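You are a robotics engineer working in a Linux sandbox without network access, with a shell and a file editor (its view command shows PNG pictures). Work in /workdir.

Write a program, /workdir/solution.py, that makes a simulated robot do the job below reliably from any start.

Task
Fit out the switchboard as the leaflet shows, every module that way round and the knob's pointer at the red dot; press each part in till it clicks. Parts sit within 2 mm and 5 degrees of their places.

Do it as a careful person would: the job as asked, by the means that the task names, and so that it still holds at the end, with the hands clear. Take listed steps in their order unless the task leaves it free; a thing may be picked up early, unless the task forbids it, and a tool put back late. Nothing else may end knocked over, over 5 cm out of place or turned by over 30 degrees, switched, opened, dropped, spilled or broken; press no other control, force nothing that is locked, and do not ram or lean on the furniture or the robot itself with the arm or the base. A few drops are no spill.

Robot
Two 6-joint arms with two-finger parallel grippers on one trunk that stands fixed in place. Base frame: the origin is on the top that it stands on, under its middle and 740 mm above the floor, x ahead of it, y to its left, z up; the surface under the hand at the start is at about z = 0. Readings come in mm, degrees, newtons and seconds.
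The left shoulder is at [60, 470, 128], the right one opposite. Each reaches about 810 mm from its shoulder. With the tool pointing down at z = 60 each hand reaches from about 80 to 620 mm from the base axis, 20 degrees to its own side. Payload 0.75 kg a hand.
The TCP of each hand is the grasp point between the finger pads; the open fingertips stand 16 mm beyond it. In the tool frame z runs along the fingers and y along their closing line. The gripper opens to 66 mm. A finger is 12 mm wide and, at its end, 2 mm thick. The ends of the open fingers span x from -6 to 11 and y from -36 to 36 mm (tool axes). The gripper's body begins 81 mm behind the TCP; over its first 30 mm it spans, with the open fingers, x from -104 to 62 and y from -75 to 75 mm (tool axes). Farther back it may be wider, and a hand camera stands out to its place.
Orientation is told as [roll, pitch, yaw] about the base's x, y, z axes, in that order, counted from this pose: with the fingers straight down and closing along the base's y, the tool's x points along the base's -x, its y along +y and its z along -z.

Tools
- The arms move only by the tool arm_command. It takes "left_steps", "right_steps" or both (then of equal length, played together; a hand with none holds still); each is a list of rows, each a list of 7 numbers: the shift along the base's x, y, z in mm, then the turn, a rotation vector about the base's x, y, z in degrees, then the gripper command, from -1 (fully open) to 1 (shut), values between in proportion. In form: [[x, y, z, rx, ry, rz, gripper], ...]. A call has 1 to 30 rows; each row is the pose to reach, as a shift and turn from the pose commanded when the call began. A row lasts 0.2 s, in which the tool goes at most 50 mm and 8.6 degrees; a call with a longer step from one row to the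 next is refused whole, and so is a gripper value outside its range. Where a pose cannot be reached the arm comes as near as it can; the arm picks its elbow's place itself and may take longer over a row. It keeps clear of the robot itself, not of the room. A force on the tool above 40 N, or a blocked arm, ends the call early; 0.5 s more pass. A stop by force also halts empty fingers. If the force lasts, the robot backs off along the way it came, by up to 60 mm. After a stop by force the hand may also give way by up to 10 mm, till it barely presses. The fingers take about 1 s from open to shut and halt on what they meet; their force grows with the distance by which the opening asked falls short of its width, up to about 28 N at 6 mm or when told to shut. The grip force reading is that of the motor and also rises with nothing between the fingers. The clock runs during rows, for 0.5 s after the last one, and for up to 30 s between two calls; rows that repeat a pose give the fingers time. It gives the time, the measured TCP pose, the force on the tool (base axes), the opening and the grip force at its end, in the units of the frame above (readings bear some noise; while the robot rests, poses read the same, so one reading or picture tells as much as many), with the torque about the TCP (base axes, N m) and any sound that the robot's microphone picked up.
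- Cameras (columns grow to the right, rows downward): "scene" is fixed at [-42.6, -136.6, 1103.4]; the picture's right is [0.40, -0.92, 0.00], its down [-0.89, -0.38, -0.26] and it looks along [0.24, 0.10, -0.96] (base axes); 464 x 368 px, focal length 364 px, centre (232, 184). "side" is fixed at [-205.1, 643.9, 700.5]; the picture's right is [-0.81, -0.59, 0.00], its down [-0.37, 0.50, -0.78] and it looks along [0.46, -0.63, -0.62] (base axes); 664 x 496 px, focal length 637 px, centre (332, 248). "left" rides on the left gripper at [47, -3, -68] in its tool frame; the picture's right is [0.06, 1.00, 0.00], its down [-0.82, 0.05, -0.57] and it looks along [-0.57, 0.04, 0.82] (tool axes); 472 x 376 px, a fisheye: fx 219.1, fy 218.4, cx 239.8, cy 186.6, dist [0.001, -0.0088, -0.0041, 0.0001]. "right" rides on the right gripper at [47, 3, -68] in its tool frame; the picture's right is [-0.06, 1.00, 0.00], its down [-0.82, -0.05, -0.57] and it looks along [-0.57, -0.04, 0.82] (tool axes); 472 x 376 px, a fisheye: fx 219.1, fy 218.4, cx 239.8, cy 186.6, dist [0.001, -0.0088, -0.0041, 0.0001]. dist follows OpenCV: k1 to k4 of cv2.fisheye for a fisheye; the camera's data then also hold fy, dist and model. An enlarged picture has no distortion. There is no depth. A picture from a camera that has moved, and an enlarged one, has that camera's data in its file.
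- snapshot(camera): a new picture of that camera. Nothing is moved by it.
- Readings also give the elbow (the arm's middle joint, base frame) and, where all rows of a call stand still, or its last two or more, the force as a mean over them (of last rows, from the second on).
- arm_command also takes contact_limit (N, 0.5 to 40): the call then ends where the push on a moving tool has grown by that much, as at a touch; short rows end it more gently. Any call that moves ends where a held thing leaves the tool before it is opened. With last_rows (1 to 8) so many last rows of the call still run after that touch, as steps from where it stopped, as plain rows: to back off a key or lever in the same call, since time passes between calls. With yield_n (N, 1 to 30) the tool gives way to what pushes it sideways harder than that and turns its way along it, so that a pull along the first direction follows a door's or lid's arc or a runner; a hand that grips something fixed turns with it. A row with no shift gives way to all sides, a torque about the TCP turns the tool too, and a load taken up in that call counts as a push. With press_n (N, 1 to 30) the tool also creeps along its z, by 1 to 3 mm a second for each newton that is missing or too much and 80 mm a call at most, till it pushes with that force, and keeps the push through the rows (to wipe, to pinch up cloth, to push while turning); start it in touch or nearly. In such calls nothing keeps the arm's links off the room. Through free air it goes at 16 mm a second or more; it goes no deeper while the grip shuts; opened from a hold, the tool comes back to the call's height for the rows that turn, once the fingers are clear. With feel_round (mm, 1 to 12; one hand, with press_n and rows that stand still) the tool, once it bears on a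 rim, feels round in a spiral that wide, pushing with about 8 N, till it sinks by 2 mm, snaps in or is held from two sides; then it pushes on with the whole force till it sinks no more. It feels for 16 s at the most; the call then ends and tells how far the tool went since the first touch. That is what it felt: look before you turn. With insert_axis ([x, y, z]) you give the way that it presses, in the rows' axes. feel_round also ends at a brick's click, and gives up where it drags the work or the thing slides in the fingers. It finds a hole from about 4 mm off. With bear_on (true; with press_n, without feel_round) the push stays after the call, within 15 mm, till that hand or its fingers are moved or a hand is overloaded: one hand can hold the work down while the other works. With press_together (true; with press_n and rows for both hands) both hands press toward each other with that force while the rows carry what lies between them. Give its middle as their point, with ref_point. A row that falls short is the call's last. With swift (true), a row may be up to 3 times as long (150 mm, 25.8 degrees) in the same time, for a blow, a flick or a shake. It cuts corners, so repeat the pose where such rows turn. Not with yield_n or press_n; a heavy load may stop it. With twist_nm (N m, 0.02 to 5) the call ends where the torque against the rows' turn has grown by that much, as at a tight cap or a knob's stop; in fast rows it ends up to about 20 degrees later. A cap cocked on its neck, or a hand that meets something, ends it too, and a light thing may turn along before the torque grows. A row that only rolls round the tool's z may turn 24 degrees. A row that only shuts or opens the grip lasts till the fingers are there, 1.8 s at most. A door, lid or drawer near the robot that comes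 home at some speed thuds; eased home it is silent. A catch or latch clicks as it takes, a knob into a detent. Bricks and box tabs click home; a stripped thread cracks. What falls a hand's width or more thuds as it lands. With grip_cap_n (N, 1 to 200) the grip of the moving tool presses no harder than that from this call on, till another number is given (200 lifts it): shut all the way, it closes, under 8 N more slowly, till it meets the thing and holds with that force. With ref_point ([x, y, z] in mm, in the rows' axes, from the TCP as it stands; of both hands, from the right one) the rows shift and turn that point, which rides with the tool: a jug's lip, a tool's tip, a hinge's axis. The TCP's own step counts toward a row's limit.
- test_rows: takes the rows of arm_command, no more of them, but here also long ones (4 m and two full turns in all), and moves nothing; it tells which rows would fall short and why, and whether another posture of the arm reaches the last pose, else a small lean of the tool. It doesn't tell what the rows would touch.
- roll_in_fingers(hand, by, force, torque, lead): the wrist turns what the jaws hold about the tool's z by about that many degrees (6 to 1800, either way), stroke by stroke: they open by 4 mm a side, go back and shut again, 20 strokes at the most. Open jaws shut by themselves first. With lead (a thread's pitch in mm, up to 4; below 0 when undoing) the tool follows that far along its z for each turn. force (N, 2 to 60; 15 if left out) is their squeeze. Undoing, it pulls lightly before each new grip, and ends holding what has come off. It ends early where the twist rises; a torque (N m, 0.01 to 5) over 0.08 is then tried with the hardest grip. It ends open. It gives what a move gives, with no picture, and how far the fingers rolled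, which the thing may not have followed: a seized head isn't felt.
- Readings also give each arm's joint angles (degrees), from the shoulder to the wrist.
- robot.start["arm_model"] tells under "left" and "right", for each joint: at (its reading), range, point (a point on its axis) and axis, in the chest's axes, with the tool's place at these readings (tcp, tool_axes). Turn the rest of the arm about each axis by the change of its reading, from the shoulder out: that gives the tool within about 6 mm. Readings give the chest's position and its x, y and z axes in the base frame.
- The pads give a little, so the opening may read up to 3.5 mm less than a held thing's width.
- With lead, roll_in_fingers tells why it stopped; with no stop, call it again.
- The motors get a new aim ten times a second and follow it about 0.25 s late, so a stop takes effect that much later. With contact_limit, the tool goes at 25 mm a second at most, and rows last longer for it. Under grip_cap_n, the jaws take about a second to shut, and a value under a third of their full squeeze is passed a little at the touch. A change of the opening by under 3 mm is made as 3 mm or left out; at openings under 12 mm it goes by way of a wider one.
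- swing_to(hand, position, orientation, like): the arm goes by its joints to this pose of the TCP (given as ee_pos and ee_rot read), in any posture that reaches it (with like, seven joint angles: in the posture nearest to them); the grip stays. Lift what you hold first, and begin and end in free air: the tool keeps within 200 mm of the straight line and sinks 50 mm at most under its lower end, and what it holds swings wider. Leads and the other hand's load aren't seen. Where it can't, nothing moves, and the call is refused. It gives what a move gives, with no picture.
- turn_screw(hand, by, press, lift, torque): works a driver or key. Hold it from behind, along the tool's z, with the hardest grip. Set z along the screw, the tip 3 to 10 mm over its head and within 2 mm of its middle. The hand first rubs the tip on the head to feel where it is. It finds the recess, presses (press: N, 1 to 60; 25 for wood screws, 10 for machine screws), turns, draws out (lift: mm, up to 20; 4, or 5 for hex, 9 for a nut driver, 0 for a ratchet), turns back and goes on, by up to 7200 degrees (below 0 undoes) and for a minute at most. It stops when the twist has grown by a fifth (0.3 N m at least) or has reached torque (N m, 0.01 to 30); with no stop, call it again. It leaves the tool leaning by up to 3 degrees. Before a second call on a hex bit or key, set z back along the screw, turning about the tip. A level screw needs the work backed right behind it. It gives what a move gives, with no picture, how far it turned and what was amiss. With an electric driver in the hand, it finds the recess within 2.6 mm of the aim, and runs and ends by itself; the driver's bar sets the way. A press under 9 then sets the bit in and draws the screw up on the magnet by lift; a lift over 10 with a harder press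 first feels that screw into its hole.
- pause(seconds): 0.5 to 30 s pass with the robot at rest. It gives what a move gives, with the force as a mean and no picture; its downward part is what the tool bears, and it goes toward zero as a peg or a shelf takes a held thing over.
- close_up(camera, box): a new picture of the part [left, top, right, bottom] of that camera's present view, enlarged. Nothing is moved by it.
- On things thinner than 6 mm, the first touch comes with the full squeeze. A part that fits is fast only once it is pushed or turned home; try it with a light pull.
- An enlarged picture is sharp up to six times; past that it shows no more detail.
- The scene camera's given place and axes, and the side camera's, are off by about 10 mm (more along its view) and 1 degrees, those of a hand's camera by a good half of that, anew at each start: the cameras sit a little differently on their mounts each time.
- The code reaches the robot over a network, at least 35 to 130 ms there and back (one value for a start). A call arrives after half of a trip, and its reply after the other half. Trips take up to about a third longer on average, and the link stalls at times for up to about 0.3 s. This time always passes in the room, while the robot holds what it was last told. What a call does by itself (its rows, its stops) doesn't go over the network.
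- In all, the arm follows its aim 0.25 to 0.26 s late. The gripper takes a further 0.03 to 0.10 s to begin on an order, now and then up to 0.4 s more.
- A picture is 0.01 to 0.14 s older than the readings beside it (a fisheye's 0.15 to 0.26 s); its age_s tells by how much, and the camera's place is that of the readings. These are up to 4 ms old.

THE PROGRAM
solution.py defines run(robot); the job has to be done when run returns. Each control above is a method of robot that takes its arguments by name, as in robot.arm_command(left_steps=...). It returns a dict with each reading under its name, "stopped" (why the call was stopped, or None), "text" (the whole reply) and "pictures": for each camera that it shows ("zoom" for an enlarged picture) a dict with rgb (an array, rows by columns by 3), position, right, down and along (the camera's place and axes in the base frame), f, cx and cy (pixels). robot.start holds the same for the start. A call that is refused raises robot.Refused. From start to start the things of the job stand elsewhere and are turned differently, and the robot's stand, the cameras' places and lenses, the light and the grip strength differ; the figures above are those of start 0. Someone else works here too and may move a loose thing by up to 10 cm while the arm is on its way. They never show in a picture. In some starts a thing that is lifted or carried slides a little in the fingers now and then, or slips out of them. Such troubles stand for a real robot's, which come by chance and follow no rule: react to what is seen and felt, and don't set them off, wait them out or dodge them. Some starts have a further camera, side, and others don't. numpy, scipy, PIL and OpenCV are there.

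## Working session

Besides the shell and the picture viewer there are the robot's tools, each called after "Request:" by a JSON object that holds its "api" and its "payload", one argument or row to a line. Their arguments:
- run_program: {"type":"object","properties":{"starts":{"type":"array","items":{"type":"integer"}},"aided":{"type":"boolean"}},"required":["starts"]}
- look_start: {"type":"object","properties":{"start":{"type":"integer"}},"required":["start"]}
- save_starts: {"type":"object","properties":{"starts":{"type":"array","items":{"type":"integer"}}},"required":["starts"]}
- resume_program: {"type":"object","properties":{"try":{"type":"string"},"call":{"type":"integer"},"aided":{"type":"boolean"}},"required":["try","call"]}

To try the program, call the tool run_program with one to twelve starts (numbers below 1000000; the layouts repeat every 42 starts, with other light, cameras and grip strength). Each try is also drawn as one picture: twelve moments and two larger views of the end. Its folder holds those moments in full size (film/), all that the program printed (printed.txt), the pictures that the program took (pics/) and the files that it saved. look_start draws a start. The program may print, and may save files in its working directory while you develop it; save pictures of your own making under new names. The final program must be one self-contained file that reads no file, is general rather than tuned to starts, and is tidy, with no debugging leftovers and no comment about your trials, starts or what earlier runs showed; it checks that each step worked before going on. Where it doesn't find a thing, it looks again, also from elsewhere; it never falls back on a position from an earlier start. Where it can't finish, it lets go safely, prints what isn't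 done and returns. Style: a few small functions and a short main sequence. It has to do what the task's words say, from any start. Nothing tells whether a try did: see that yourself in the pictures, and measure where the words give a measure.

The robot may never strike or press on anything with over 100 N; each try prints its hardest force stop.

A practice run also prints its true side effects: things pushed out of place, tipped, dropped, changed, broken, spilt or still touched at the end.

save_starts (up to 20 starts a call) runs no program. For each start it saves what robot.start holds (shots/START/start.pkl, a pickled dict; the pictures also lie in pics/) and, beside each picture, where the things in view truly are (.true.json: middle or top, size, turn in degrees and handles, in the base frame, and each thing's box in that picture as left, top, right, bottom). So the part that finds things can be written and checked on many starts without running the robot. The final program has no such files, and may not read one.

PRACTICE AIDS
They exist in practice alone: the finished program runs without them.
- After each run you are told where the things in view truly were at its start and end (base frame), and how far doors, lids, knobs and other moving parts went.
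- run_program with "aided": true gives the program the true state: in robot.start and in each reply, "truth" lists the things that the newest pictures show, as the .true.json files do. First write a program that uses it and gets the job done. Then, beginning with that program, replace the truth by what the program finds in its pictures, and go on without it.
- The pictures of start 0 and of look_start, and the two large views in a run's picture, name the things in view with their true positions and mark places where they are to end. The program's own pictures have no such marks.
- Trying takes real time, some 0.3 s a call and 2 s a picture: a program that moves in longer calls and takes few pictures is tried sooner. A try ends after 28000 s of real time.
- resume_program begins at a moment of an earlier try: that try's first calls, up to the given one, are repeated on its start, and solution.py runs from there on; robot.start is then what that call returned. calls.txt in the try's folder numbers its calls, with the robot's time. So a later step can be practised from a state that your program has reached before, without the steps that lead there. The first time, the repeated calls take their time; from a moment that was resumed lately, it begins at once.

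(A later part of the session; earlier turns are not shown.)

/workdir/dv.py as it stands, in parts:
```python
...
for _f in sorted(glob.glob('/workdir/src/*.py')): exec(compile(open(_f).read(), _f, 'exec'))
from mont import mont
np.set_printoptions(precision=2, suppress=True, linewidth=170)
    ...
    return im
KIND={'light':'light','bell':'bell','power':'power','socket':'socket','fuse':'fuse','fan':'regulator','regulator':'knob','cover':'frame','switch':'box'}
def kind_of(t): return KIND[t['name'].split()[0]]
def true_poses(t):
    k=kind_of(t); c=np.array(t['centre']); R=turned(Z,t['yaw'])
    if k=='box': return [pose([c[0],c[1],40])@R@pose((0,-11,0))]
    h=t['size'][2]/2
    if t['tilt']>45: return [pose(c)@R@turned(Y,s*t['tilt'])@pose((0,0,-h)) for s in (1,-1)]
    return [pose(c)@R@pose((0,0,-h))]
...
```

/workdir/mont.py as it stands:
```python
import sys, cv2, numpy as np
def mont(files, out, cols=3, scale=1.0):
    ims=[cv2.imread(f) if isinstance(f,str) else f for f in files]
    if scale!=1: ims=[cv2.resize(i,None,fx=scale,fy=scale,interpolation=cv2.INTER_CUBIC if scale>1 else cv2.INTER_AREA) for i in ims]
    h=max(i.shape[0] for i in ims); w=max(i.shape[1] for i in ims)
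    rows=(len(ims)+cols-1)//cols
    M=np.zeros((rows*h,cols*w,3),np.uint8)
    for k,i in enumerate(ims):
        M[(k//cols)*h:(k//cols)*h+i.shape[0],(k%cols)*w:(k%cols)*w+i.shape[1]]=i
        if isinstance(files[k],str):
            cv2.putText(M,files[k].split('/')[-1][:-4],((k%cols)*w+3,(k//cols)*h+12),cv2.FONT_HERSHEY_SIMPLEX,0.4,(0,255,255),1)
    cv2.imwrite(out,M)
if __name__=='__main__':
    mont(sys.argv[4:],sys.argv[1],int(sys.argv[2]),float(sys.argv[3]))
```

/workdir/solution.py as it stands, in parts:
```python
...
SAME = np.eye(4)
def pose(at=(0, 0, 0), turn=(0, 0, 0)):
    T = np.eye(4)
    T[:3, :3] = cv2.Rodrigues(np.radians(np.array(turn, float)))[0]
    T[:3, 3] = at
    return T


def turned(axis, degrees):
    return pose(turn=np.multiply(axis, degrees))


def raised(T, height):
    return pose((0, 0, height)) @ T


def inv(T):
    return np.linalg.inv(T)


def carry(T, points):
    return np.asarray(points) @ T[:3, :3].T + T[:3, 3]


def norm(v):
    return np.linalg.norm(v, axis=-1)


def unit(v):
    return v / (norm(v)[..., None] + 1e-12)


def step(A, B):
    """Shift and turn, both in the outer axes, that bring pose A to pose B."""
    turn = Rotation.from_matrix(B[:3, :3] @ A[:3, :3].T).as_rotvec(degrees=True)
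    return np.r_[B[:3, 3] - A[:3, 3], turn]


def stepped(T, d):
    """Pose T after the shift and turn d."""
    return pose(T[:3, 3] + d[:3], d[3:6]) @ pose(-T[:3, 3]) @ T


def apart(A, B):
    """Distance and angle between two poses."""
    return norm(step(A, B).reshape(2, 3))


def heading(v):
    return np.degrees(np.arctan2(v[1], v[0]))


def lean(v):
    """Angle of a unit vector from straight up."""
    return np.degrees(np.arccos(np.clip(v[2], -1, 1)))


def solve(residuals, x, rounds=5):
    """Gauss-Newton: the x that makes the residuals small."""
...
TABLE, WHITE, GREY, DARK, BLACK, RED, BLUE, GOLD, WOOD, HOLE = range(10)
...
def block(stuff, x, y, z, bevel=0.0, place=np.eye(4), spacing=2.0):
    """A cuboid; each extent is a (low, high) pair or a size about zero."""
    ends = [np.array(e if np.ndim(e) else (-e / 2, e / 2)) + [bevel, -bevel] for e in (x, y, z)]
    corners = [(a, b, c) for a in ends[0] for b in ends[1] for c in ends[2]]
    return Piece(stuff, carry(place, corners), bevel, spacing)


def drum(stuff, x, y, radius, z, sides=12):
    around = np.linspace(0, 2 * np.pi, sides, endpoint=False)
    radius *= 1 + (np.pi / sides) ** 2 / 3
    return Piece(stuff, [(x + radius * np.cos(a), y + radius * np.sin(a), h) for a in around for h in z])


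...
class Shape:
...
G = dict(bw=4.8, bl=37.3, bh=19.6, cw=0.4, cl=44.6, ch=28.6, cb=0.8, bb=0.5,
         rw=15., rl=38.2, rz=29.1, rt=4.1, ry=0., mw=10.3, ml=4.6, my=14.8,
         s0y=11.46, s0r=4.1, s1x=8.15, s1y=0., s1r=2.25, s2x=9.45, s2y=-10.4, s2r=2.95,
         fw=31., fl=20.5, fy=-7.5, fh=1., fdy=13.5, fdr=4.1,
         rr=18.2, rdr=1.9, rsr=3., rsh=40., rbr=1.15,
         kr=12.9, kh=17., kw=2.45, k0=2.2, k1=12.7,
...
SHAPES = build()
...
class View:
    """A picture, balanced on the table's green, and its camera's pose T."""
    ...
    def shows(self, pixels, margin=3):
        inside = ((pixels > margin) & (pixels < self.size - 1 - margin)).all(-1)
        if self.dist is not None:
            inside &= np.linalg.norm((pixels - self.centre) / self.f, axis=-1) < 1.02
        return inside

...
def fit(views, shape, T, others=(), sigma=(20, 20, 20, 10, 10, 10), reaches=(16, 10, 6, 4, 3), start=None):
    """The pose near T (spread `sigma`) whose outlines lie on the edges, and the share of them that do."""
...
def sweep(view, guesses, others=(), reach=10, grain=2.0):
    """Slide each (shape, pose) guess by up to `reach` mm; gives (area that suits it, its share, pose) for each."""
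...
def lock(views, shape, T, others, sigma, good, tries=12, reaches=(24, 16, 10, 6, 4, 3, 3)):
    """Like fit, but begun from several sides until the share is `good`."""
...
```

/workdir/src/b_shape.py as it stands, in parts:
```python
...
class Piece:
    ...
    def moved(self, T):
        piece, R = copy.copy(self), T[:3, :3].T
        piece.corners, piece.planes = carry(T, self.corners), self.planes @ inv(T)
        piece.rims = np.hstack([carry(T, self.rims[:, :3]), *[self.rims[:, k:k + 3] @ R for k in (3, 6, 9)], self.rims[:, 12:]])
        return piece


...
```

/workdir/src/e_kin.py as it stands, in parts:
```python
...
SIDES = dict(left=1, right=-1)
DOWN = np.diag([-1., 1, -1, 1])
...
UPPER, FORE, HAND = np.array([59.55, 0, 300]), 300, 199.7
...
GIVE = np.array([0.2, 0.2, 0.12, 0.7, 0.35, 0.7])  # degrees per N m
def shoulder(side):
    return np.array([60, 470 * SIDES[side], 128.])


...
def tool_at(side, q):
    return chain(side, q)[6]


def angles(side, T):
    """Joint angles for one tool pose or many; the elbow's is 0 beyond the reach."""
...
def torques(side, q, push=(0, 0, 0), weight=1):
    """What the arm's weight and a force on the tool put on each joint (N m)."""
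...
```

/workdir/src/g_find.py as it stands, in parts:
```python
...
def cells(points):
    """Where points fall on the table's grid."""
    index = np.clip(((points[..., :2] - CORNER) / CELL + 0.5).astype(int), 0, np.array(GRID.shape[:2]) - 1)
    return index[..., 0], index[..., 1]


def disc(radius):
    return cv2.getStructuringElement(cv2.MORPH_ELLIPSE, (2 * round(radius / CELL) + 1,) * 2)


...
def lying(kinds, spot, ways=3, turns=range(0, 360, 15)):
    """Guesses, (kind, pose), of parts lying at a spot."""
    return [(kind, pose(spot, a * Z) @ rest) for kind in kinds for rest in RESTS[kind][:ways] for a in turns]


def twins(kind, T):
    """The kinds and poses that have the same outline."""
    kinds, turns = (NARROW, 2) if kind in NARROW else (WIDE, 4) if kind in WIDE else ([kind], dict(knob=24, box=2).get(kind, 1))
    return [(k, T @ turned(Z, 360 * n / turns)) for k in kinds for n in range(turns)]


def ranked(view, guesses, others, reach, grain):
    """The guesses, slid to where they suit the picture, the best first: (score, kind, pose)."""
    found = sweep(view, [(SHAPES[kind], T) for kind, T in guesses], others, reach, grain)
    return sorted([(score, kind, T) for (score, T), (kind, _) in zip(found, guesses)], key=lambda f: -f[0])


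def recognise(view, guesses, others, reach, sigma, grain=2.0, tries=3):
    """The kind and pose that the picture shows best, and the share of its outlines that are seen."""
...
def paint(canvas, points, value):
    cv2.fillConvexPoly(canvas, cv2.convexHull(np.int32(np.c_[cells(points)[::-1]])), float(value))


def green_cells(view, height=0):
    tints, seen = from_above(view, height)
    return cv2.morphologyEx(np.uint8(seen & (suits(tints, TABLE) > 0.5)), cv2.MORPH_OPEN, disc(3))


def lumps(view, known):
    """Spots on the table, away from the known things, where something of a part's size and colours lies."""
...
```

View /workdir/v/a.png

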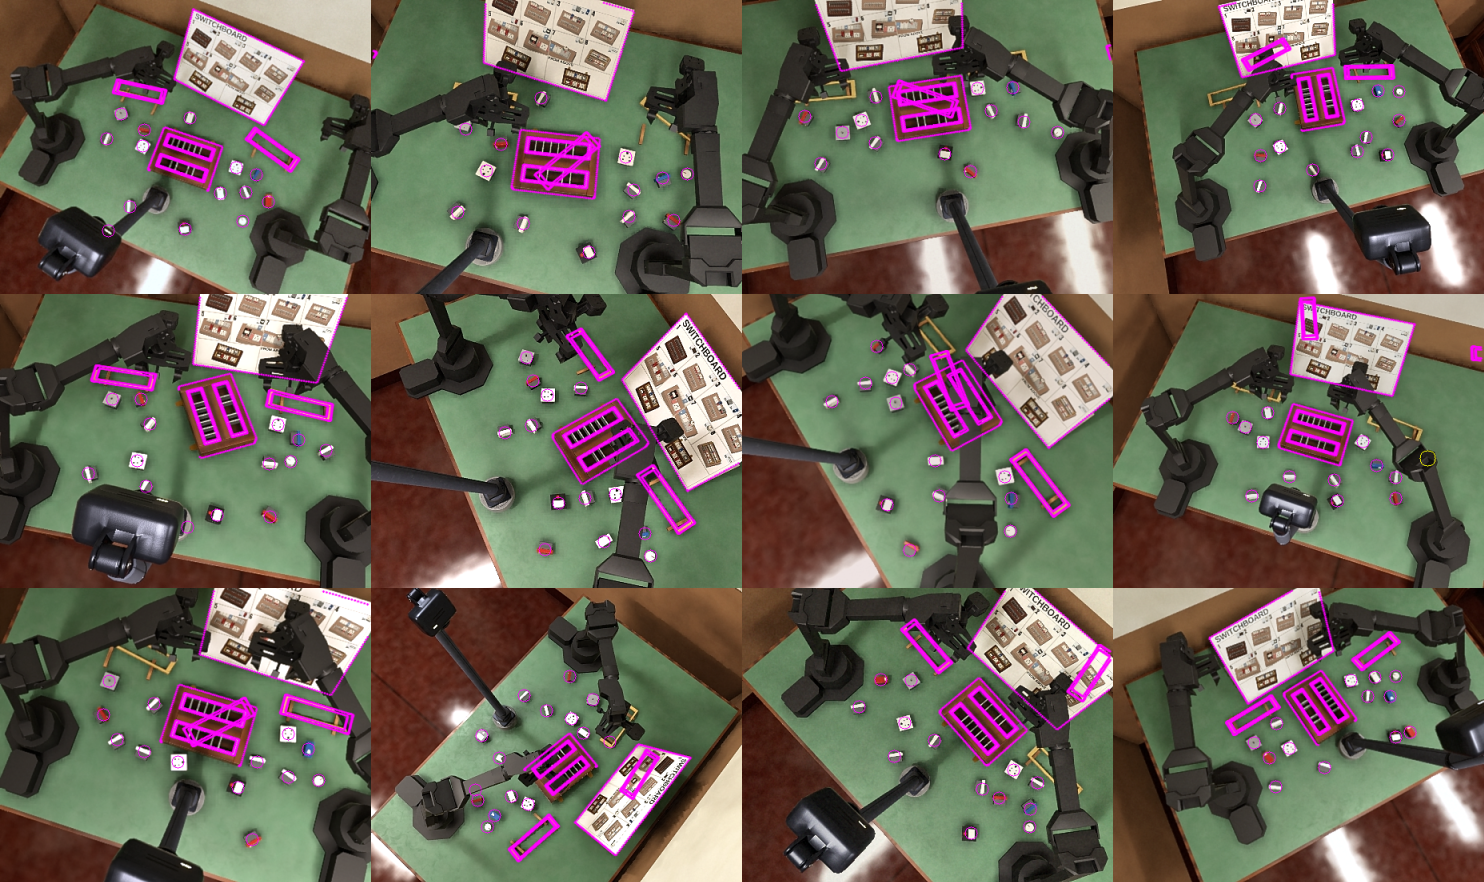

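```bash
cd /workdir; cat > src/f_arm.py <<'EOF'
# ---------------------------------------------------------------- cameras and arms

class Miss(Exception):
    """A step did not work."""


class Camera:
    """Takes pictures; `mend` brings the place that is told for it to its true place."""

    def __init__(self, robot, name):
        self.robot, self.name, self.mend, self.wide = robot, name, SAME, None

    def view(self, picture, gain=None):
        view = View(picture, gain)
        view.T = self.mend @ view.T
        return view

    def look(self):
        self.wide = self.view(self.robot.snapshot(camera=self.name)['pictures'][self.name])
        return self.wide

    def zoom(self, points, margin):
        """An enlarged picture of the points, with a margin in mm."""
        pixels = self.wide.pixels(points)
        margin *= self.wide.f[0] / norm(points.mean(0) - self.wide.T[:3, 3])
        box = np.clip([pixels.min(0) - margin, pixels.max(0) + margin], 0, self.wide.size).astype(int)
        if (box[1] - box[0]).min() < 12:
            return self.wide
        return self.view(self.robot.close_up(camera=self.name, box=box.ravel().tolist())['pictures']['zoom'], self.wide.gain)


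class Arm(Camera):
    """One arm. Its angles q and tool pose T are the readings with the joints' offsets taken out."""

    def __init__(self, robot, side):
        super().__init__(robot, side)
        self.offsets, self.mount = np.zeros(6), SAME
        self.opening, self.part, self.hold, self.snaps = 66, None, None, 0
        self.read(robot.start)
        self.aimed = self.aim(self.readings, 0)
        self.lens = inv(self.told) @ View(robot.start['pictures'][side]).T

    def read(self, reply):
        turn = Rotation.from_euler('xyz', reply[self.name + '_ee_rot'], degrees=True).as_rotvec(degrees=True)
        self.told = pose(reply[self.name + '_ee_pos'], turn) @ DOWN
        self.readings, self.gap = angles(self.name, self.told), reply[self.name + '_finger_gap']
        self.snaps += any(sound in str(reply.get('heard')) for sound in ('snap', 'click'))
        self.reply = reply  #dev
        self.adjust(self.offsets, self.mount)

    def adjust(self, offsets, mount):
        self.offsets, self.mount, self.q = offsets, mount, self.readings + offsets
        self.T = tool_at(self.name, self.q)
        self.mend = self.T @ mount @ inv(self.told)

    def fingers(self):
        return [(SHAPES['finger'], self.T @ turned(Z, a) @ pose(Y * self.gap / 2)) for a in (0, 180)]

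    def friction(self, q):
        """By how much each joint's aim has to lead it (degrees)."""
        return 0.85 * np.array([0.1, 0.5 + 0.075 * abs(torques(self.name, q)[1]), 0.37, 0.1, 0.2, 0.17])

    def aim(self, q, lead, push=0):
        return q + lead - GIVE * torques(self.name, q, push * Z)

    def send(self, poses, pace=42, rest=1, **options):
        """Command the way from the first of the poses through the others; True if nothing stopped it."""
        way = [poses[0]]
        for A, B in zip(poses, poses[1:]):
            count = int(max(apart(A, B) / [pace, 7.6])) + 1
            way += [stepped(A, step(A, B) * (k + 1) / count) for k in range(count)]
        way += [way[-1]] * rest
        while len(way) > 1:
            count = next((k for k, T in enumerate(way[:30]) if apart(way[0], T)[1] > 150), min(30, len(way) - 1))
            rows = [[*map(float, step(way[0], T)), float(1 - self.opening / 33)] for T in way[1:count + 1]]
            reply = self.robot.arm_command(**{self.name + '_steps': rows}, **options)
            self.read(reply)
            if reply['stopped']:
                note('   STOP', self.name, self.T[:3, 3], reply['stopped'])  #dev
                self.aimed = self.readings
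                return False
            way = way[count:]
        return True

    def play(self, path, push=0, **options):
        """Run the joints through the path, their aims leading them by sag, friction and a downward push."""
        began = q = self.readings
        band, aims = self.friction(q), [self.aimed]
        lead = np.clip(self.aimed - self.aim(q, 0), -band, band)
        for goal in np.array(path) - self.offsets:
            band = self.friction(goal)
            q, lead = goal, np.clip(lead + 20 * (goal - q), -band, band)
            aims.append(self.aim(q, lead, push))
        if not self.send([tool_at(self.name, a) for a in aims], **options):
            return False
        self.aimed = aims[-1]
        if not push and 'contact_limit' not in options:
            left = np.clip(self.aimed - self.aim(self.readings, 0), -band, band)
            self.aimed = self.aim(self.readings, np.where(np.abs(self.readings - began) > 0.15, lead, left))
        return True

    def line(self, T, **options):
        """Straight to the pose T."""
        count = int(max(apart(self.T, T) / [30, 7])) + 1
        path = angles(self.name, np.array([stepped(self.T, step(self.T, T) * (k + 1) / count) for k in range(count)]))
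        if not within(path, 16).all():
            raise Miss('out of reach')
        return self.play(path, **options)

    def grip(self, opening):
        self.opening = opening
        self.send([SAME, SAME], rest=0)


EOF
cat >> src/e_kin.py <<'EOF'
def within(q, elbow):
    """Whether joint angles are well inside their ranges, with the elbow bent at least so far."""
    return ((q > [-150, -95, elbow, -110, 14, -166]) & (q < [150, 68, 170, 110, 121, 166])).all(-1)


EOF
cat > src/h_plan.py <<'EOF'
# ---------------------------------------------------------------- planning

HOVER = 45
MAST = Shape(drum(BLACK, 0, 0, 48, (0, 50)), block(BLACK, (-240, 34), 62, (0, 700)))
FOOT = Shape(drum(BLACK, 0, 0, 115, (0, 30)), drum(BLACK, 0, 0, 70, (0, 400)), block(BLACK, (-200, 0), 110, (0, 80)))
STAND = Shape(*[block(WHITE, (0.577 * z - 20, 180), 436, (0, z)) for z in range(20, 281, 20)])
LEANS = np.array([0, 180] + [s * a for a in (7, 14, 21, 35, 42, 49, 63, 84, 98, 126, 133, 140, 160) for s in (1, -1)])


def relief(things, margin):
    """The height of the things over each cell of the table."""
    ground = np.zeros(GRID.shape[:2], np.float32)
    for corners in sorted((carry(T, p.corners) for shape, T in things for p in shape.pieces), key=lambda c: c[:, 2].max()):
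        paint(ground, corners, corners[:, 2].max())
    return cv2.dilate(ground, disc(margin))


def hand_points(opening):
    """Points on the hand, in the tool's frame, each with the clearance that it needs."""
    fingers = [(x * (5.5 + 0.28 * back), s * (opening / 2 + y * (2 + 0.27 * back)), 16 - back, 0.5 + back / 8)
               for back in (0, 12, 26, 46, 70) for x in (-1, 0, 1) for y in (0, 1) for s in (-1, 1)]
    body = [(x, y, z, 8) for x in np.linspace(-104, 62, 9) for y in np.linspace(-75, 75, 8) for z in (-81, -120, -160)
            if z == -81 or abs(y) == 75 or x in (-104, 62)]
    wrist = [(45 * np.cos(a), 45 * np.sin(a), -200, 8) for a in np.radians(range(0, 360, 45))]
    return np.array(fingers + body + wrist + [(x, y, -58, 6) for x in (38, 58) for y in (-13, 13)], np.float32)


def sunk(ground, tools, points):
    """How far the hand is too low at each tool pose."""
    depths = []
    for some in np.array_split(np.float32(tools), len(tools) // 2000 + 1):
        at = points[:, :3] @ some[:, :3, :3].swapaxes(1, 2) + some[:, None, :3, 3]
        depths.append((ground[cells(at)] + points[:, 3] - at[..., 2]).max(1))
    return np.concatenate(depths)


def grasps(kind):
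    """The ways to hold a part: the tool's pose in the part's frame, and the width between the fingers."""
    body, cap = (np.ptp(p.corners, axis=0) + 2 * p.bevel for p in SHAPES[kind].pieces[:2])
    if kind == 'frame':
        ways = [(0, a, 6, 58.8) for a in LEANS if abs(a) < 25]
    elif kind == 'knob':
        ways = [(turn, a, 11 if abs(a) < 60 else 8.5, 26) for turn in range(0, 180, 30) for a in LEANS]
    else:
        ways = [(turn, a, 24.5, cap[k]) if abs(a) < 100 else (turn, a, 9, body[k]) for turn, k in ((0, 1), (90, 0)) for a in LEANS]
    return [(pose(height * Z, turn * Z) @ turned(Y, a) @ pose(11.5 * Z, flip * Z) @ DOWN, width)
            for turn, a, height, width in ways for flip in (0, 180)]


def opening_for(width):
    return min(66, width + 14)


def strain(side, tools):
    """How awkward tool poses are for an arm; infinite where it can't come down to them."""
    q, above = angles(side, tools), angles(side, raised(tools, HOVER + 15))
    wrist = tools[:, :3, 3] - HAND * tools[:, :3, 2]
    fine = within(q, 36) & within(above, 24) & (np.abs(q[:, 5]) < 155) & ((wrist[:, 0] > 90) | (wrist[:, 1] * SIDES[side] > 60))
    excess = np.c_[(75 - q[:, 2]) / 20, (q[:, 2] - 135) / 20, (np.abs(q[:, 5]) - 110) / 50, (40 - q[:, 4]) / 15, np.abs(q[:, 3]) / 90]
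    return np.where(fine, (np.maximum(excess, 0) ** 2).sum(1), np.inf)


def efforts(ground, poses, ways):
    """The cost of holding a part at each of its poses, by each arm, in each way."""
    tools = np.array(poses)[:, None] @ np.array([grasp for grasp, _ in ways])
    widths = np.array([width for _, width in ways])
    cost = np.full((len(poses), 2, len(ways)), np.inf)
    for width in set(widths):
        n, g = np.nonzero((widths == width) & (tools[..., 2, 2] < -0.63) & (np.abs(tools[..., 2, 1]) < 0.5))
        if len(n):
            strains = np.stack([strain(side, tools[n, g]) for side in SIDES], 1)
            n, g, strains = (a[np.isfinite(strains.min(1))] for a in (n, g, strains))
            free = sunk(ground, tools[n, g], hand_points(opening_for(width))) < 0
            slant = (np.degrees(np.arccos(np.minimum(1, -tools[n, g, 2, 2]))) / 30) ** 2 + (tools[n, g, 2, 1] / 0.25) ** 2
            cost[n, :, g] = strains + np.where(free, slant, np.inf)[:, None]
    return cost


def free_spots(job, part):
    """Spots of bare table with room for the part."""
    bare = job.bare & np.uint8(job.ground(12, part) == 0)
    room = cv2.distanceTransform(bare, cv2.DIST_L2, 5)[::13, ::13] * CELL
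    spots = GRID[::13, ::13][room > SHAPES[part.kind].radius + 6]
    reach = np.min([norm(spots - shoulder(side)[:2]) for side in SIDES], 0)
    return [np.r_[spot, 0] for spot in spots[(reach < 600) & (spots[:, 0] > 40) & (np.abs(spots[:, 1]) < 420)]]


def route(job, part, goal, holder=None):
    """The first move of the cheapest chain, by way of the table, to the goal: arm, grasp, width and where to."""
    ways = grasps(part.kind) + ([(inv(holder.hold), holder.gap)] if holder else [])
    ground, tools = job.ground(3, part), np.array([grasp for grasp, _ in ways])
    start, finish = efforts(ground, [part.T, raised(goal, 6)], ways)
    fitting = (tools[:, 2, 2] < -0.88) & ((np.abs(tools[:, 1, 1]) > 0.95) | (part.kind == 'knob'))
    finish += np.where(fitting, 20 * (1 + tools[:, 2, 2]), np.inf)
    for a, arm in enumerate(job.arms):
        start[a] += [min(1, max(apart(arm.T, raised(part.T @ grasp, HOVER)) / [100, 40])) for grasp in tools]
    start += job.dice.uniform(0, job.misses, start.shape)
    if holder:
        start[:] = np.inf
        start[job.arms.index(holder), -1] = 0
    onward, stops = finish, []
    for count, enough in ((1, 6), (3, 25), (6, 1e9)):
        if (start + onward).min() < enough:
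            break
        stops = np.array([T for spot in free_spots(job, part) for _, T in lying([part.kind], spot, count, range(0, 360, 30))]).reshape(-1, 4, 4)
        if not len(stops):
            break
        between = efforts(ground, stops, ways)
        far = (norm(stops[:, :3, 3] - part.T[:3, 3]) + norm(stops[:, :3, 3] - goal[:3, 3])) / 400
        for _ in range(4):
            later = between + ((between + onward).min((1, 2)) + 3 + far)[:, None, None]
            onward = np.minimum(finish, later.min(0))
    a, g = np.unravel_index((start + onward).argmin(), start.shape)
    if not np.isfinite(start[a, g] + onward[a, g]):
        raise Miss('no way to bring it')
    note('  route', part.kind, job.arms[a].name, 'cost', start[a, g].round(1), onward[a, g].round(1), 'lean', lean(-tools[g][:3, 2]).round(), 'direct' if finish[a, g] <= onward[a, g] else stops[later[:, a, g].argmin()][:3, 3])  #dev
    return job.arms[a], *ways[g], goal if finish[a, g] <= onward[a, g] else stops[later[:, a, g].argmin()]


def travel(job, arm, T):
    """Go over everything to the pose T, coming down on it."""
    ground, points = np.maximum(job.ground(12, arm.part), 42), hand_points(max(arm.gap, arm.opening))
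    if arm.part:
        rims = carry(arm.hold, SHAPES[arm.part.kind].rims[::5, :3])
        points = np.r_[points, np.c_[rims, np.zeros(len(rims))]]
    start, end = arm.q, angles(arm.name, T)
    back, ahead = (np.r_[q[0], -15, 110, q[3:]] for q in (start, end))
    for corners in ([start, end], [start, back, end], [start, ahead, end], [start, back, ahead, end]):
        path = [start]
        for a, b in zip(corners, corners[1:]):
            tools = [tool_at(arm.name, q) for q in np.linspace(a, b, 13)]
            count = int(12 * max(max(apart(A, B) / [40, 7.3]) for A, B in zip(tools, tools[1:]))) + 1
            path += list(np.linspace(a, b, count + 1)[1:])
        tools = np.array([tool_at(arm.name, q) for q in path])
        need = np.pad(np.maximum(sunk(ground, tools, points) + 22, 12), 1)
        lifts = np.max([need[:-2], need[1:-1], need[2:]], 0)
        tools[:, 2, 3] += lifts
        path = angles(arm.name, tools)
        if within(path, 18).all() and lifts.max() < 200:
            if not arm.play([*path, end]) or apart(arm.T, T)[0] > 25:
                raise Miss('stopped on the way')
            return
    raise Miss('no free way')


def lookouts(job, arm, point, count):
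    """Unlike poses from which the hand's camera sees a point."""
    tools = []
    for _ in range(2500):
        T = pose(turn=np.r_[job.dice.uniform(-28, 28, 2), 0]) @ turned(Z, job.dice.uniform(-180, 180)) @ DOWN
        camera = T @ arm.lens
        sight = unit(camera[:3, 2] - 0.15 * camera[:3, 1] + job.dice.normal(0, 0.15, 3))
        tools.append(pose(point - sight * job.dice.uniform(150, 300) - camera[:3, 3]) @ T)
    tools = np.array(tools)
    ground = cv2.dilate(np.maximum(job.ground(3), 42), disc(30))
    tools = tools[(strain(arm.name, tools) < 3.5) & (sunk(ground, tools, hand_points(66)) < -50)]
    tools = tools[np.argsort(norm(tools[:, :3, 3] - point))[:max(60, len(tools) // 2)]]
    if not len(tools):
        return []
    q = angles(arm.name, tools) / [10, 15, 25, 15, 15, 60]
    picks = [norm(q - q.mean(0)).argmin()]
    while len(picks) < count:
        picks.append(np.min([norm(q - q[p]) for p in picks], 0).argmax())
    return tools[sorted(picks, key=lambda p: q[p, 5])]


EOF
cat > src/i_job.py <<'EOF'
# ---------------------------------------------------------------- what is known of the table

def bays(row, *middles):
    return [pose((x * 22.5, row * 43, -G['bh'])) for x in middles]


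# The leaflet's steps: each kind of part with its places in the box's frame.
STEPS = [('light', bays(1, -3.5, -2.5, -1.5, 0.5, 1.5)), ('regulator', bays(1, 3)), ('bell', bays(1, -0.5)),
         ('socket', bays(-1, 0, 3)), ('power', bays(-1, -1.5, 1.5)), ('fuse', bays(-1, -3)),
         ('knob', [raised(bays(1, 3)[0], G['ch'])]), ('frame', [pose(43 * Y), pose(-43 * Y)])]
ON_TABLE, ANY_WAY = (8, 8, 4, 1, 1, 8), (6, 6, 6, 8, 8, 8)


class Part:
    def __init__(self, kind, T):
        self.kind, self.T = kind, T


class Job:
    def __init__(self, robot):
        self.arms, self.scene = [Arm(robot, side) for side in SIDES], Camera(robot, 'scene')
        self.box, self.board, self.leaflet, self.parts = None, SHAPES['box'], None, []
        self.bare = np.zeros(GRID.shape[:2], np.uint8)
        self.dice, self.misses = np.random.default_rng(0), 0

    def things(self, without=None):
        """The shapes and poses of the box and the loose parts."""
        loose = [(SHAPES[p.kind], p.T) for p in self.parts if p is not without]
        return loose if self.box is None else [(self.board, self.box)] + loose

    def ground(self, margin, without=None):
        tall = [(MAST, SAME)] + [(FOOT, pose(shoulder(side) * [1, 1, 0])) for side in SIDES]
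        tall += [] if self.leaflet is None else [(STAND, self.leaflet)]
        return np.maximum(relief(tall, 0), relief(self.things(without), margin))


def park(job, but=None):
    for arm in job.arms:
        T = pose((330, 560 * SIDES[arm.name], 230), 18 * SIDES[arm.name] * Z) @ DOWN
        if arm is not but and apart(arm.T, T)[0] > 30:
            travel(job, arm, T)


def find_box(job):
    """Find the box and the leaflet with the scene camera."""
    view = job.scene.look()
    _, _, box = ranked(view, lying(['box'], (290, -30, 0), 1, range(0, 180, 8)), [], 260, 6)[0]
    close = job.scene.zoom(carry(box, job.board.corners), 25)
    job.box, share = max((lock([close], job.board, T, [], (15, 15, 20, 1, 1, 6), 0.85, 6) for _, T in twins('box', box)),
                         key=lambda found: found[1])
    note('box', job.box[:3, 3], heading(job.box[:3, 0]), share)  #dev
    if share < 0.5:
        raise Miss('the box is not seen')
    level = pose(np.r_[job.box[:2, 3], 40], heading(job.box[:3, 0]) * Z)
    job.scene.mend = pose(level[:3, 3] - job.box[:3, 3]) @ job.scene.mend
    job.box, view = level, job.scene.look()
    score, _, T = ranked(view, [('leaflet', pose((540, 0, 0), a * Z)) for a in range(-24, 25, 4)], job.things(), 180, 8)[0]
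    if score > 20000:
        T, _ = fit([view], SHAPES['leaflet'], T, job.things(), (15, 15, 3, 1, 1, 4), (8, 5, 3))
        job.leaflet = pose(T[:3, 3] * [1, 1, 0], heading(T[:3, 0]) * Z)


def errors_from(arms, sights, box):
    """The joints' offsets, the cameras' mounts and the box's place that explain the sights of the box."""
    def placed(x):
        return stepped(box, np.r_[x[:2], 0, 0, 0, x[2]])

    def residuals(x):
        errors = dict(zip(arms, x[3:].reshape(-1, 12)))
        priors = [x[:3] / [15, 15, 1.5]] + [e / [1.5, 1, 1, 3, 3, 3, 4, 4, 4, 0.6, 0.6, 0.6] for e in errors.values()]
        seen = [tool_at(arm.name, readings + errors[arm][:6]) @ pose(errors[arm][6:9], errors[arm][9:]) @ sight
                for arm, readings, sight in sights]
        return np.concatenate(priors + [step(placed(x), T) / [0.5, 0.5, 0.5, 0.15, 0.15, 0.15] for T in seen])

    x = solve(residuals, np.zeros(3 + 12 * len(arms)), 3)
    for arm, e in zip(arms, x[3:].reshape(-1, 12)):
        arm.adjust(e[:6], pose(e[6:9], e[9:]))
    return placed(x), np.abs(residuals(x)).max()


def calibrate(job):
    """Look at the box from several sides to learn where each hand truly is."""
    first, sights = job.box, []
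    for arm in sorted(job.arms, key=lambda arm: norm(shoulder(arm.name) - first[:3, 3])):
        for T in (T for _ in range(3) for T in lookouts(job, arm, job.box[:3, 3], 6)):
            count = sum(sight[0] is arm for sight in sights)
            if count >= 6:
                break
            travel(job, arm, T)
            view = arm.look()
            _, box = sweep(view, [(job.board, job.box)], arm.fingers(), 20 if count else 90, 4)[0]
            box, share = lock([view], job.board, box, arm.fingers(), (20, 20, 20, 8, 8, 8), 0.9)
            note('  sight', arm.name, round(float(share), 2), step(job.box, box))  #dev
            if share > 0.82:
                sights.append((arm, arm.readings, inv(arm.T @ arm.mount) @ box))
                job.box, worst = errors_from(job.arms, sights, first)
                note('    worst', worst)  #dev
        park(job)
    shift = job.box @ inv(first)
    job.scene.mend = shift @ job.scene.mend
    job.leaflet = None if job.leaflet is None else shift @ job.leaflet
    note('calibrated', job.box[:3, 3], heading(job.box[:3, 0]), *[np.r_[a.offsets, step(SAME, a.mount)] for a in job.arms])  #dev


def around(spot):
    return spot + 28 * np.array([X, -X, Y, -Y, Z])


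def survey(job, camera, ways=3):
    """Bring the list of loose parts up to date with what a camera shows."""
    view = camera.look()
    green = green_cells(view)
    job.bare |= green
    fingers = camera.fingers() if camera in job.arms else []
    job.parts = [p for p in job.parts if green[cells(carry(p.T, SHAPES[p.kind].rims[:, :3]))].mean() < 0.7]
    fixed = fingers + ([] if job.leaflet is None else [(SHAPES['leaflet'], job.leaflet)])
    for side in (300, -300) * (camera is job.scene):
        score, kind, T = ranked(view, lying(['frame'], (330, side, 6), 1, range(0, 180, 5)), job.things() + fixed, 400, 3)[0]
        if score > 400:
            T, share = lock([camera.zoom(carry(T, SHAPES[kind].corners), 15)], SHAPES[kind], T, job.things(), (8, 8, 3, 3, 3, 4), 0.7, 4)
            note('  frame', round(score), T[:3, 3], round(float(share), 2))  #dev
            job.parts += [Part(kind, T)] * int(share > 0.35)
    for spot in lumps(view, job.things() + fixed):
        others = job.things() + fixed
        kind, T, share = recognise(camera.zoom(around(spot), 22), lying(SMALL, spot, ways), others, 22, ON_TABLE)
        note('  lump', spot[:2], kind, T[:3, 3].round(), round(lean(T[:3, 2])), round(heading(T[:3, 1])), round(float(share), 2))  #dev
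        if share > 0.4 and all(norm(p.T[:3, 3] - T[:3, 3]) > 22 for p in job.parts):
            job.parts.append(Part(kind, T))


def search(job, kind):
    """Look for a part of a kind: by the scene camera, then by the hands where the table is not yet explained."""
    def found():
        return any(p.kind == kind for p in job.parts)

    park(job)
    survey(job, job.scene, 6)
    unknown = np.float32((job.bare == 0) & (job.ground(15) == 0) & (GRID[..., 0] > -90) & (GRID[..., 0] < 560) & (np.abs(GRID[..., 1]) < 560))
    for _ in range(12):
        if found():
            return
        spot = np.r_[GRID.reshape(-1, 2)[cv2.GaussianBlur(unknown, (0, 0), 40 / CELL).argmax()], 0]
        unknown[norm(GRID - spot[:2]) < 110] = 0
        arm = min(job.arms, key=lambda arm: norm(shoulder(arm.name) - spot))
        park(job, arm)
        for T in lookouts(job, arm, spot, 1):
            travel(job, arm, T)
            survey(job, arm, 6)
    if not found():
        job.parts = []
        raise Miss('not found')


# ---------------------------------------------------------------- handling a part

def inspect(job, arm, part):
    """Look closely at a part that should lie under the hand."""
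    arm.look()
    others, spot = arm.fingers() + job.things(part), carry(part.T, SHAPES[part.kind].middle)
    if part.kind == 'frame':
        kind, (T, share) = 'frame', lock([arm.wide], SHAPES['frame'], part.T, others, ANY_WAY, 0.85)
    else:
        view = arm.zoom(carry(part.T, SHAPES[part.kind].corners), 14)
        kind, T, share = recognise(view, [(part.kind, part.T)], others, 14, ON_TABLE)
        if share < 0.7:
            note('  poor', kind, share)  #dev
            kind, T, share = max((kind, T, share), recognise(view, lying(SMALL, spot * [1, 1, 0], 6), others, 14, ON_TABLE), key=lambda r: r[2])
    note('  inspect', kind, round(float(share), 2), step(part.T, T))  #dev
    if share < 0.5:
        job.parts.remove(part)
        survey(job, arm, 6)
        raise Miss('not where it was')
    part.kind, part.T, wanted = kind, T, part.kind
    if kind != wanted:
        raise Miss('another part')


def take(job, part, place):
    """Pick a part up; gives the arm and where the part is to go next."""
    for looks in range(5):
        arm, grasp, width, target = route(job, part, job.box @ place)
        hover = raised(part.T @ grasp, HOVER)
        if looks and (apart(arm.T, hover) < [25, 12]).all():
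            break
        park(job, arm)
        arm.opening = opening_for(width)
        travel(job, arm, hover)
        inspect(job, arm, part)
    else:
        raise Miss('no steady view of it')
    T, arm.opening = part.T @ grasp, opening_for(width)
    top = carry(part.T, SHAPES[part.kind].corners)[:, 2].max() - carry(T, 16 * Z)[2]
    arm.line(raised(T, min(HOVER - 8, top + 8)))
    if not arm.line(T, contact_limit=15):
        raise Miss('met something on the way down')
    note('  down', step(T, arm.T))  #dev
    for _ in range(2):
        if apart(arm.T, T)[0] > 1.6:
            arm.line(T, pace=10)
            note('  down', step(T, arm.T))  #dev
    arm.grip(0)
    note('  gap', arm.gap, width)  #dev
    if abs(arm.gap + 1 - width) > 3.5:
        arm.grip(opening_for(width))
        raise Miss('not gripped well')
    arm.part, arm.hold, arm.width = part, inv(arm.T) @ part.T, arm.gap
    job.bare |= np.uint8(norm(GRID - part.T[:2, 3]) < 45 * (part.kind != 'frame'))
    arm.line(raised(arm.T, HOVER))
    return arm, target


def check_hold(job, arm):
    """See how the part sits in the fingers."""
    part, shape = arm.part, SHAPES[arm.part.kind]
    if arm.gap < arm.width - 8:
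        raise Miss('dropped')
    view, T, others = arm.look(), arm.T @ arm.hold, arm.fingers() + job.things(part)
    if part.kind != 'frame':
        view = arm.zoom(carry(T, shape.corners), 6)
    T, share = lock([view], shape, T, others, (3, 3, 3, 5, 5, 5), 0.75, 5, (14, 8, 5, 3, 3))
    if share < 0.6:
        note('  poor hold', share)  #dev
        T, share = max((T, share), lock([view], shape, T, others, (10, 2, 10, 25, 25, 5), 0.75, 25), key=lambda r: r[1])
    note('  hold', round(float(share), 2), step(arm.hold, inv(arm.T) @ T))  #dev
    if share < 0.4:
        raise Miss('not seen in the hand')
    arm.hold, part.T = inv(arm.T) @ T, T


def check_box(job, arm):
    """Find the box in the hand's newest picture."""
    others = arm.fingers() + [(SHAPES[p.kind], p.T) for p in job.parts]
    box, share = lock([arm.wide], job.board, job.box, others, (3, 3, 3, 1, 1, 1), 0.8, 5, (8, 5, 3, 3))
    note('  box', round(float(share), 2), step(job.box, box))  #dev
    if share < 0.55:
        raise Miss('the box is not where it was')
    return box


def let_go(arm):
    arm.grip(opening_for(arm.width + 1))
    arm.part.T, arm.part = arm.T @ arm.hold, None


def put_down(job, arm, T):
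    """Stand the part on the table."""
    part = arm.part
    travel(job, arm, raised(T @ inv(arm.hold), HOVER))
    check_hold(job, arm)
    tool = T @ inv(arm.hold)
    arm.line(raised(tool, HOVER - 6))
    if not arm.line(raised(tool, 4), contact_limit=15):
        job.bare[norm(GRID - T[:2, 3]) < 50] = 0
        raise Miss('the spot is taken')
    arm.line(raised(tool, -2.5), contact_limit=10, pace=3)
    note('  put', step(tool, arm.T), arm.reply[arm.name + '_force'])  #dev
    let_go(arm)
    part.T = T
    arm.line(raised(arm.T, HOVER))


def insert(job, arm, place):
    """Line the part up over its place and lower it in; gives the pose of its place."""
    part = arm.part
    entry = dict(knob=11.4, frame=9.5).get(part.kind, G['bh'])
    foot = SHAPES[part.kind].corners * [1, 1, 0]
    travel(job, arm, raised(job.box @ place @ inv(arm.hold), HOVER))
    for gap in (14, 7, 3, 3, 6, 3, 3, 6, 3, 3, None):
        check_hold(job, arm)
        goal = check_box(job, arm) @ place
        off = carry(inv(goal) @ part.T, foot) - foot
        note('  off', step(SAME, inv(goal) @ part.T), norm(off[:, :2]).max().round(2))  #dev
        if off[:, 2].max() < entry + 6 and norm(off[:, :2]).max() < 0.6 or gap is None:
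            break
        arm.line(raised(goal @ inv(arm.hold), entry + gap), pace=10)
    arm.line(raised(goal @ inv(arm.hold), 1 if part.kind in ('knob', 'frame') else 4), contact_limit=12)
    height = carry(inv(goal) @ arm.T @ arm.hold, foot)[:, 2].max()
    note('  in', step(SAME, inv(goal) @ arm.T @ arm.hold), arm.reply[arm.name + '_force'], arm.snaps)  #dev
    if height > entry - 3:
        raise Miss('it did not go in')
    let_go(arm)
    return goal


def press(arm, kind, goal):
    """Press a part home with the fingertips, harder and harder, until it snaps."""
    opening, top = dict(regulator=(20, G['ch']), knob=(0, 17), frame=(51.5, 8)).get(kind, (0, G['ch'] + 1))
    slant = np.degrees(np.arcsin(np.clip((inv(goal) @ arm.T)[0, 2], -1, 1)))
    facing = min((goal @ turned(Y, -slant) @ turned(Z, a) @ DOWN for a in (0, 180)), key=lambda T: apart(T, arm.T)[1])
    tool = (arm.T if kind == 'knob' else facing).copy()
    tool[:3, 3] = carry(goal, top * Z) - 16 * tool[:3, 2]
    before = arm.snaps
    arm.line(raised(arm.T, 24))
    arm.grip(opening)
    arm.line(raised(tool, 14), pace=10)
    arm.line(tool, contact_limit=10)
    for push in (12, 18, 23, 28, 28, 34):
        note('  press', push, step(tool, arm.T)[:3], arm.reply[arm.name + '_force'], arm.snaps - before)  #dev
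        if arm.snaps > before or not arm.line(raised(tool, arm.T[2, 3] - tool[2, 3] - 2), push=push, pace=5):
            break
    arm.opening = 66 if arm.opening > 40 else arm.opening
    arm.line(raised(tool, HOVER))
    return arm.snaps > before


def seated(job, arm, part, place):
    """Whether the hand's camera sees the part at its place."""
    arm.grip(66)
    view, shape = arm.look(), SHAPES[part.kind]
    part.T = job.box @ place
    box = check_box(job, arm)
    goal, others = box @ place, arm.fingers() + [(job.board, box)]
    if part.kind != 'frame':
        view = arm.zoom(carry(goal, shape.corners), 8)
    part.T, share = lock([view], shape, goal, others, (2, 2, 5, 4, 4, 4), 0.75, 6, (14, 8, 5, 3, 3))
    note('  seated', round(float(share), 2), step(SAME, inv(goal) @ part.T))  #dev
    return share > 0.4 and (apart(goal, part.T) < [3, 5]).all()


def fit_in(job, kind, place):
    """Bring a part of a kind to its place and press it home."""
    for _ in range(6):
        if not any(p.kind == kind for p in job.parts):
            search(job, kind)
        part = max((p for p in job.parts if p.kind == kind), key=lambda p: p.T[1, 3]) if job.current not in job.parts else job.current
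        job.current = part
        arm, target = take(job, part, place)
        if norm(target[:3, 3] - (job.box @ place)[:3, 3]) > 1:
            put_down(job, arm, target)
            continue
        goal = insert(job, arm, place)
        clicked = press(arm, kind, goal)
        good = seated(job, arm, part, place)
        note('FITTED', kind, clicked, good, arm.reply['time'])  #dev
        job.parts.remove(part)
        job.board = Shape(*job.board.pieces, *[p.moved(place) for p in SHAPES[kind].pieces])
        return


def run(robot):
    job = Job(robot)
    job.current = None
    park(job)
    find_box(job)
    calibrate(job)
    survey(job, job.scene)
    for kind, places in STEPS:
        for place in sorted(places, key=lambda place: -(job.box @ place)[1, 3]):
            fit_in(job, kind, place)
    park(job)
EOF
cat > rec.py <<'EOF'


# ---- dev only: record every call
import pickle, time, traceback
np.set_printoptions(precision=2, suppress=True, linewidth=200)
class Rec:
    def __init__(s, robot):
        s.r=robot; s.start=robot.start; s.Refused=robot.Refused; s.log=[('start',{},robot.start)]
    def __getattr__(s, name):
        f=getattr(s.r,name)
        def call(**kw):
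            r=f(**kw); r2=dict(r); r2['pictures']={k:{**p,'rgb':cv2.imencode('.png',p['rgb'])[1]} for k,p in r['pictures'].items()}; s.log.append((name,kw,r2)); return r
        return call
NOTES=[]; KEPT=[]; REC=[None]
def note(*a):
    line=f'{len(REC[0].log)-1 if REC[0] else 0:4d} '+' '.join(f'{x:.2f}' if isinstance(x,(float,np.floating)) else str(x) for x in a); NOTES.append(line)
    if not REC[0]: print(line)
def keep(**k): KEPT.append(dict(call=len(REC[0].log)-1 if REC[0] else 0,**k))
_run=run
def run(robot):
    REC[0]=r=Rec(robot); t=time.time(); c=time.process_time()
    try: _run(r)
    except Exception: NOTES.append(traceback.format_exc()); print(NOTES[-1][-600:])
    finally:
        open('notes.txt','w').write('\n'.join(NOTES)+'\n'); pickle.dump(dict(log=r.log,kept=KEPT),open('rec.pkl','wb'))
        print('real',round(time.time()-t),'cpu',round(time.process_time()-c),'fitted',sum('FITTED' in n for n in NOTES),'misses',sum('MISS' in n for n in NOTES))
EOF
cat > make.sh <<'EOF'
#!/bin/bash
# make.sh dev | final
cd /workdir
if [ "$1" = final ]; then cat src/*.py | grep -v '#dev' > solution.py; else cat src/*.py rec.py > solution.py; fi
python3 -c "import solution" && wc -l solution.py
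EOF
chmod +x make.sh; sed -i 's/^from mont import mont/from mont import mont\ndef note(*a): print(*[f"{x:.2f}" if isinstance(x,(float,np.floating)) else x for x in a])\ndef keep(**k): pass/' dv.py; ./make.sh dev
cat > t14.py <<'EOF'
from dv import *
class Fake:
    def __init__(s,st): s.start=st
def setup(s):
    st=pickle.load(open(f'shots/{s}/start.pkl','rb')); job=Job(Fake(st)); th={}
    for cam in ('scene','side','left','right'):
        for t in json.load(open(f'shots/{s}/pics/000_{cam}.true.json'))['things']: th[(t['name'],tuple(t['centre']))]=t
    for t in th.values():
        if kind_of(t)=='box': job.box=true_poses(t)[0]
        else: job.parts.append(Part(kind_of(t),true_poses(t)[0] if t['tilt']<45 or kind_of(t)=='frame' else pose((*t['centre'][:2],0),t['yaw']*Z)@RESTS[kind_of(t)][1+s%2]))
    v=View(st['pictures']['scene'])
    sl,k,T=ranked(v,[('leaflet',pose((540,0,0),a*Z)) for a in range(-24,25,4)],[],180,8)[0]
    job.leaflet,_=fit([v],SHAPES['leaflet'],T,[],(15,15,1,.1,.1,4),(8,5,3))
    job.bare[(GRID[...,0]>-70)&(GRID[...,0]<700)&(np.abs(GRID[...,1])<600)]=1
    return job
if __name__=='__main__':
  note=lambda *a:None
  import dv; dv.note=note
  for s in range(int(sys.argv[1]),42,int(sys.argv[2])):
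    job=setup(s); out=[]; t0=time.time()
    for arm in job.arms:
        arm.q=angles(arm.name,pose((330,560*SIDES[arm.name],230))@DOWN); arm.T=tool_at(arm.name,arm.q)
        def play(path,arm=arm,**k): arm.q=path[-1]; arm.T=tool_at(arm.name,arm.q); return True
        arm.play=play
    for kind,places in STEPS:
        for place in sorted(places,key=lambda p:-(job.box@p)[1,3]):
            part=max((p for p in job.parts if p.kind==kind),key=lambda p:p.T[1,3]); goal=job.box@place; w=''
            try:
                for k in range(6):
                    arm,g,width,target=route(job,part,goal); w+=arm.name[0]
                    park(job,arm); arm.gap=arm.opening=opening_for(width); travel(job,arm,raised(part.T@g,HOVER)); arm.part,arm.hold,arm.gap=part,inv(g),width
                    try: travel(job,arm,raised(target@g,HOVER))
                    finally: arm.part=None
                    part.T=target
                    if target is goal: w+=str(int(lean(-g[:3,2]).round())) if lean(-g[:3,2])>1 else ''; break
            except Miss as e: w+='!!!'+kind+':'+str(e)
            out.append(w); job.parts.remove(part); job.board=Shape(*job.board.pieces,*[p.moved(place) for p in SHAPES[kind].pieces])
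    print(s,round(time.time()-t0),' '.join(out),flush=True)
EOF
(python3 t14.py 0 2 > o1.txt 2>&1 & python3 t14.py 1 2 > o2.txt 2>&1; wait); sort -n o1.txt o2.txt | cut -c1-200
```

```text
1217 solution.py
0 10 lll l!!!light:no free way l7 r rrr l14 rrr l r ll rr r!!!fuse:no free way r7 l7 r
1 19 llr !!!light:no way to bring it rrr rr rrr lr rr r7 r llr rr r r lr7 r
2 7 ll ll ll rr7 rrr7 l21 rr14 l r ll rr l r7 l r14
3 13 llr llr r!!!light:no free way rrr7 rrr7 lr14 r7 r21 r lr rr r r14 l14 r
4 14 llr7 lr7 l!!!light:no free way rrr rrr l14 rrr lr7 r lr rr r21 r14 l7 r
5 10 lll ll ll rl r7 l rl lr14 r7 lr7 rr r rl7 l r7
6 11 ll lll7 lr r rrr l rr7 l7 r14 ll14 rrr7 r7 r14 l7 r14
7 7 l ll lll rr!!!light:no free way rl7 l14 rl l r ll rl l7 r7 l r7
8 6 ll lll ll rr rr l7 r r7 r lll rr r7 r7 l r
9 8 l lll7 ll7 r7 r lr r7 l r !!!power:no way to bring it rr r14 r l r7
10 9 ll l!!!light:no free way r!!!light:no free way r!!!light:no free way rr l rrr l r7 l7 rrr r r14 l r7
11 7 lll lll lll rrr r l7 r l r l7 r7 r14 r !!!frame:no way to bring it r
12 7 llr r21 rrr rrr rr l14 r l r l7 r r7 r l14 r
13 6 lr7 lr7 lr7 r r l r l r ll rrr r7 r l r
14 7 ll l lll rrl7 rr7 l7 rl l rr l rl l14 r l r14
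15 13 lll ll ll7 rr rr l rr l rl7 lll rrl7 r!!!fuse:no free way r7 l r
16 10 lll lll llr r rrr l r l7 r14 lll rr7 r r7 l7 r
17 8 lll ll ll rl7 rl7 l14 rl l r ll rrl l r14 l7 r14
18 11 ll7 ll7 lll7 rr rr lr rr r7 r ll7 !!!power:no way to bring it r r l14 r
19 7 ll ll ll r7 rr l7 rl7 l r lll rr r14 r l r7
20 13 lll lll ll r14 r14 l14 rrl l r ll !!!power:no way to bring it l7 r7 l7 r14
21 11 ll l lll rl rl l rl l7 r7 ll!!!power:no free way rrr r r21 l r
22 9 lll7 l7 lr7 r r lr rr r r lr rrr r7 r l7 r
23 15 lll rl7 ll!!!light:no free way rrl rrl l7 rl l7 r ll rrr7 l!!!fuse:no free way r7 l r7
24 9 ll lll ll r7 rrr l14 rr7 l r l rrr r!!!fuse:no free way r7 l7 r
25 11 l lll llr rr rrr l rr l r14 ll7 rrr7 r r14 l r14
26 9 lll ll lll rr7 rr l7 rr7 l!!!socket:no free way r ll rrr r14 r l r7
27 11 ll ll lll7 rr rr!!!light:no free way l r l r7 lll rrr r!!!fuse:no free way r7 l r
28 9 ll lll lll r!!!light:no free way rl l7 rrl l r7 ll rr7 l21 r7 l r7
29 14 lll lll !!!light:no way to bring it r rrr l21 rrr l7 r ll rr r r l7 !!!frame:no way to bring it
30 6 lr lr14 r21 rr r l14 rr l r l rrr!!!power:no free way r r l r
31 10 lr !!!light:no way to bring it lr r rr l7 rr l14 r7 lr14 rrr r r l14 r7
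32 11 !!!light:no way to bring it l lll7 rr !!!light:no way to bring it l r7 l r21 l rr14 r!!!fuse:no free way r21 l7 r7
33 10 lll7 ll7 llr7 rrr rr lr rr7 l7 r ll7 rr r7 r l14 r
34 10 l!!!light:no free way ll!!!light:no free way lr7 r rrr l rr l r lll rr r7 r l r
35 9 llr7 lr7 lr7 r r lr rr l7 r7 ll7 rl7 r21 r l7 r
36 16 lll7 l7 lll7 rrr7 rr7 lr rrr14 l7 r lll rrr r14 r l7 r
37 16 lr rlr r!!!light:no free way rrr r lr7 rrr r7 r lr rrr r7 r7 lr7 r
38 10 lr7 l llr r rr l7 r lr7 r lr rrr r7 r7 l r
39 10 lll7 l7 llr7 rr!!!light:no free way rr lr rr7 l7 r l7 rrr r7 r l14 r
40 7 lll ll ll ll rl7 l7 rl l r7 l rl rl r21 l r14
41 10 ll7 lll7 lll14 rrr rr lr rr l7 r ll7 rr r7 r l14 r
```

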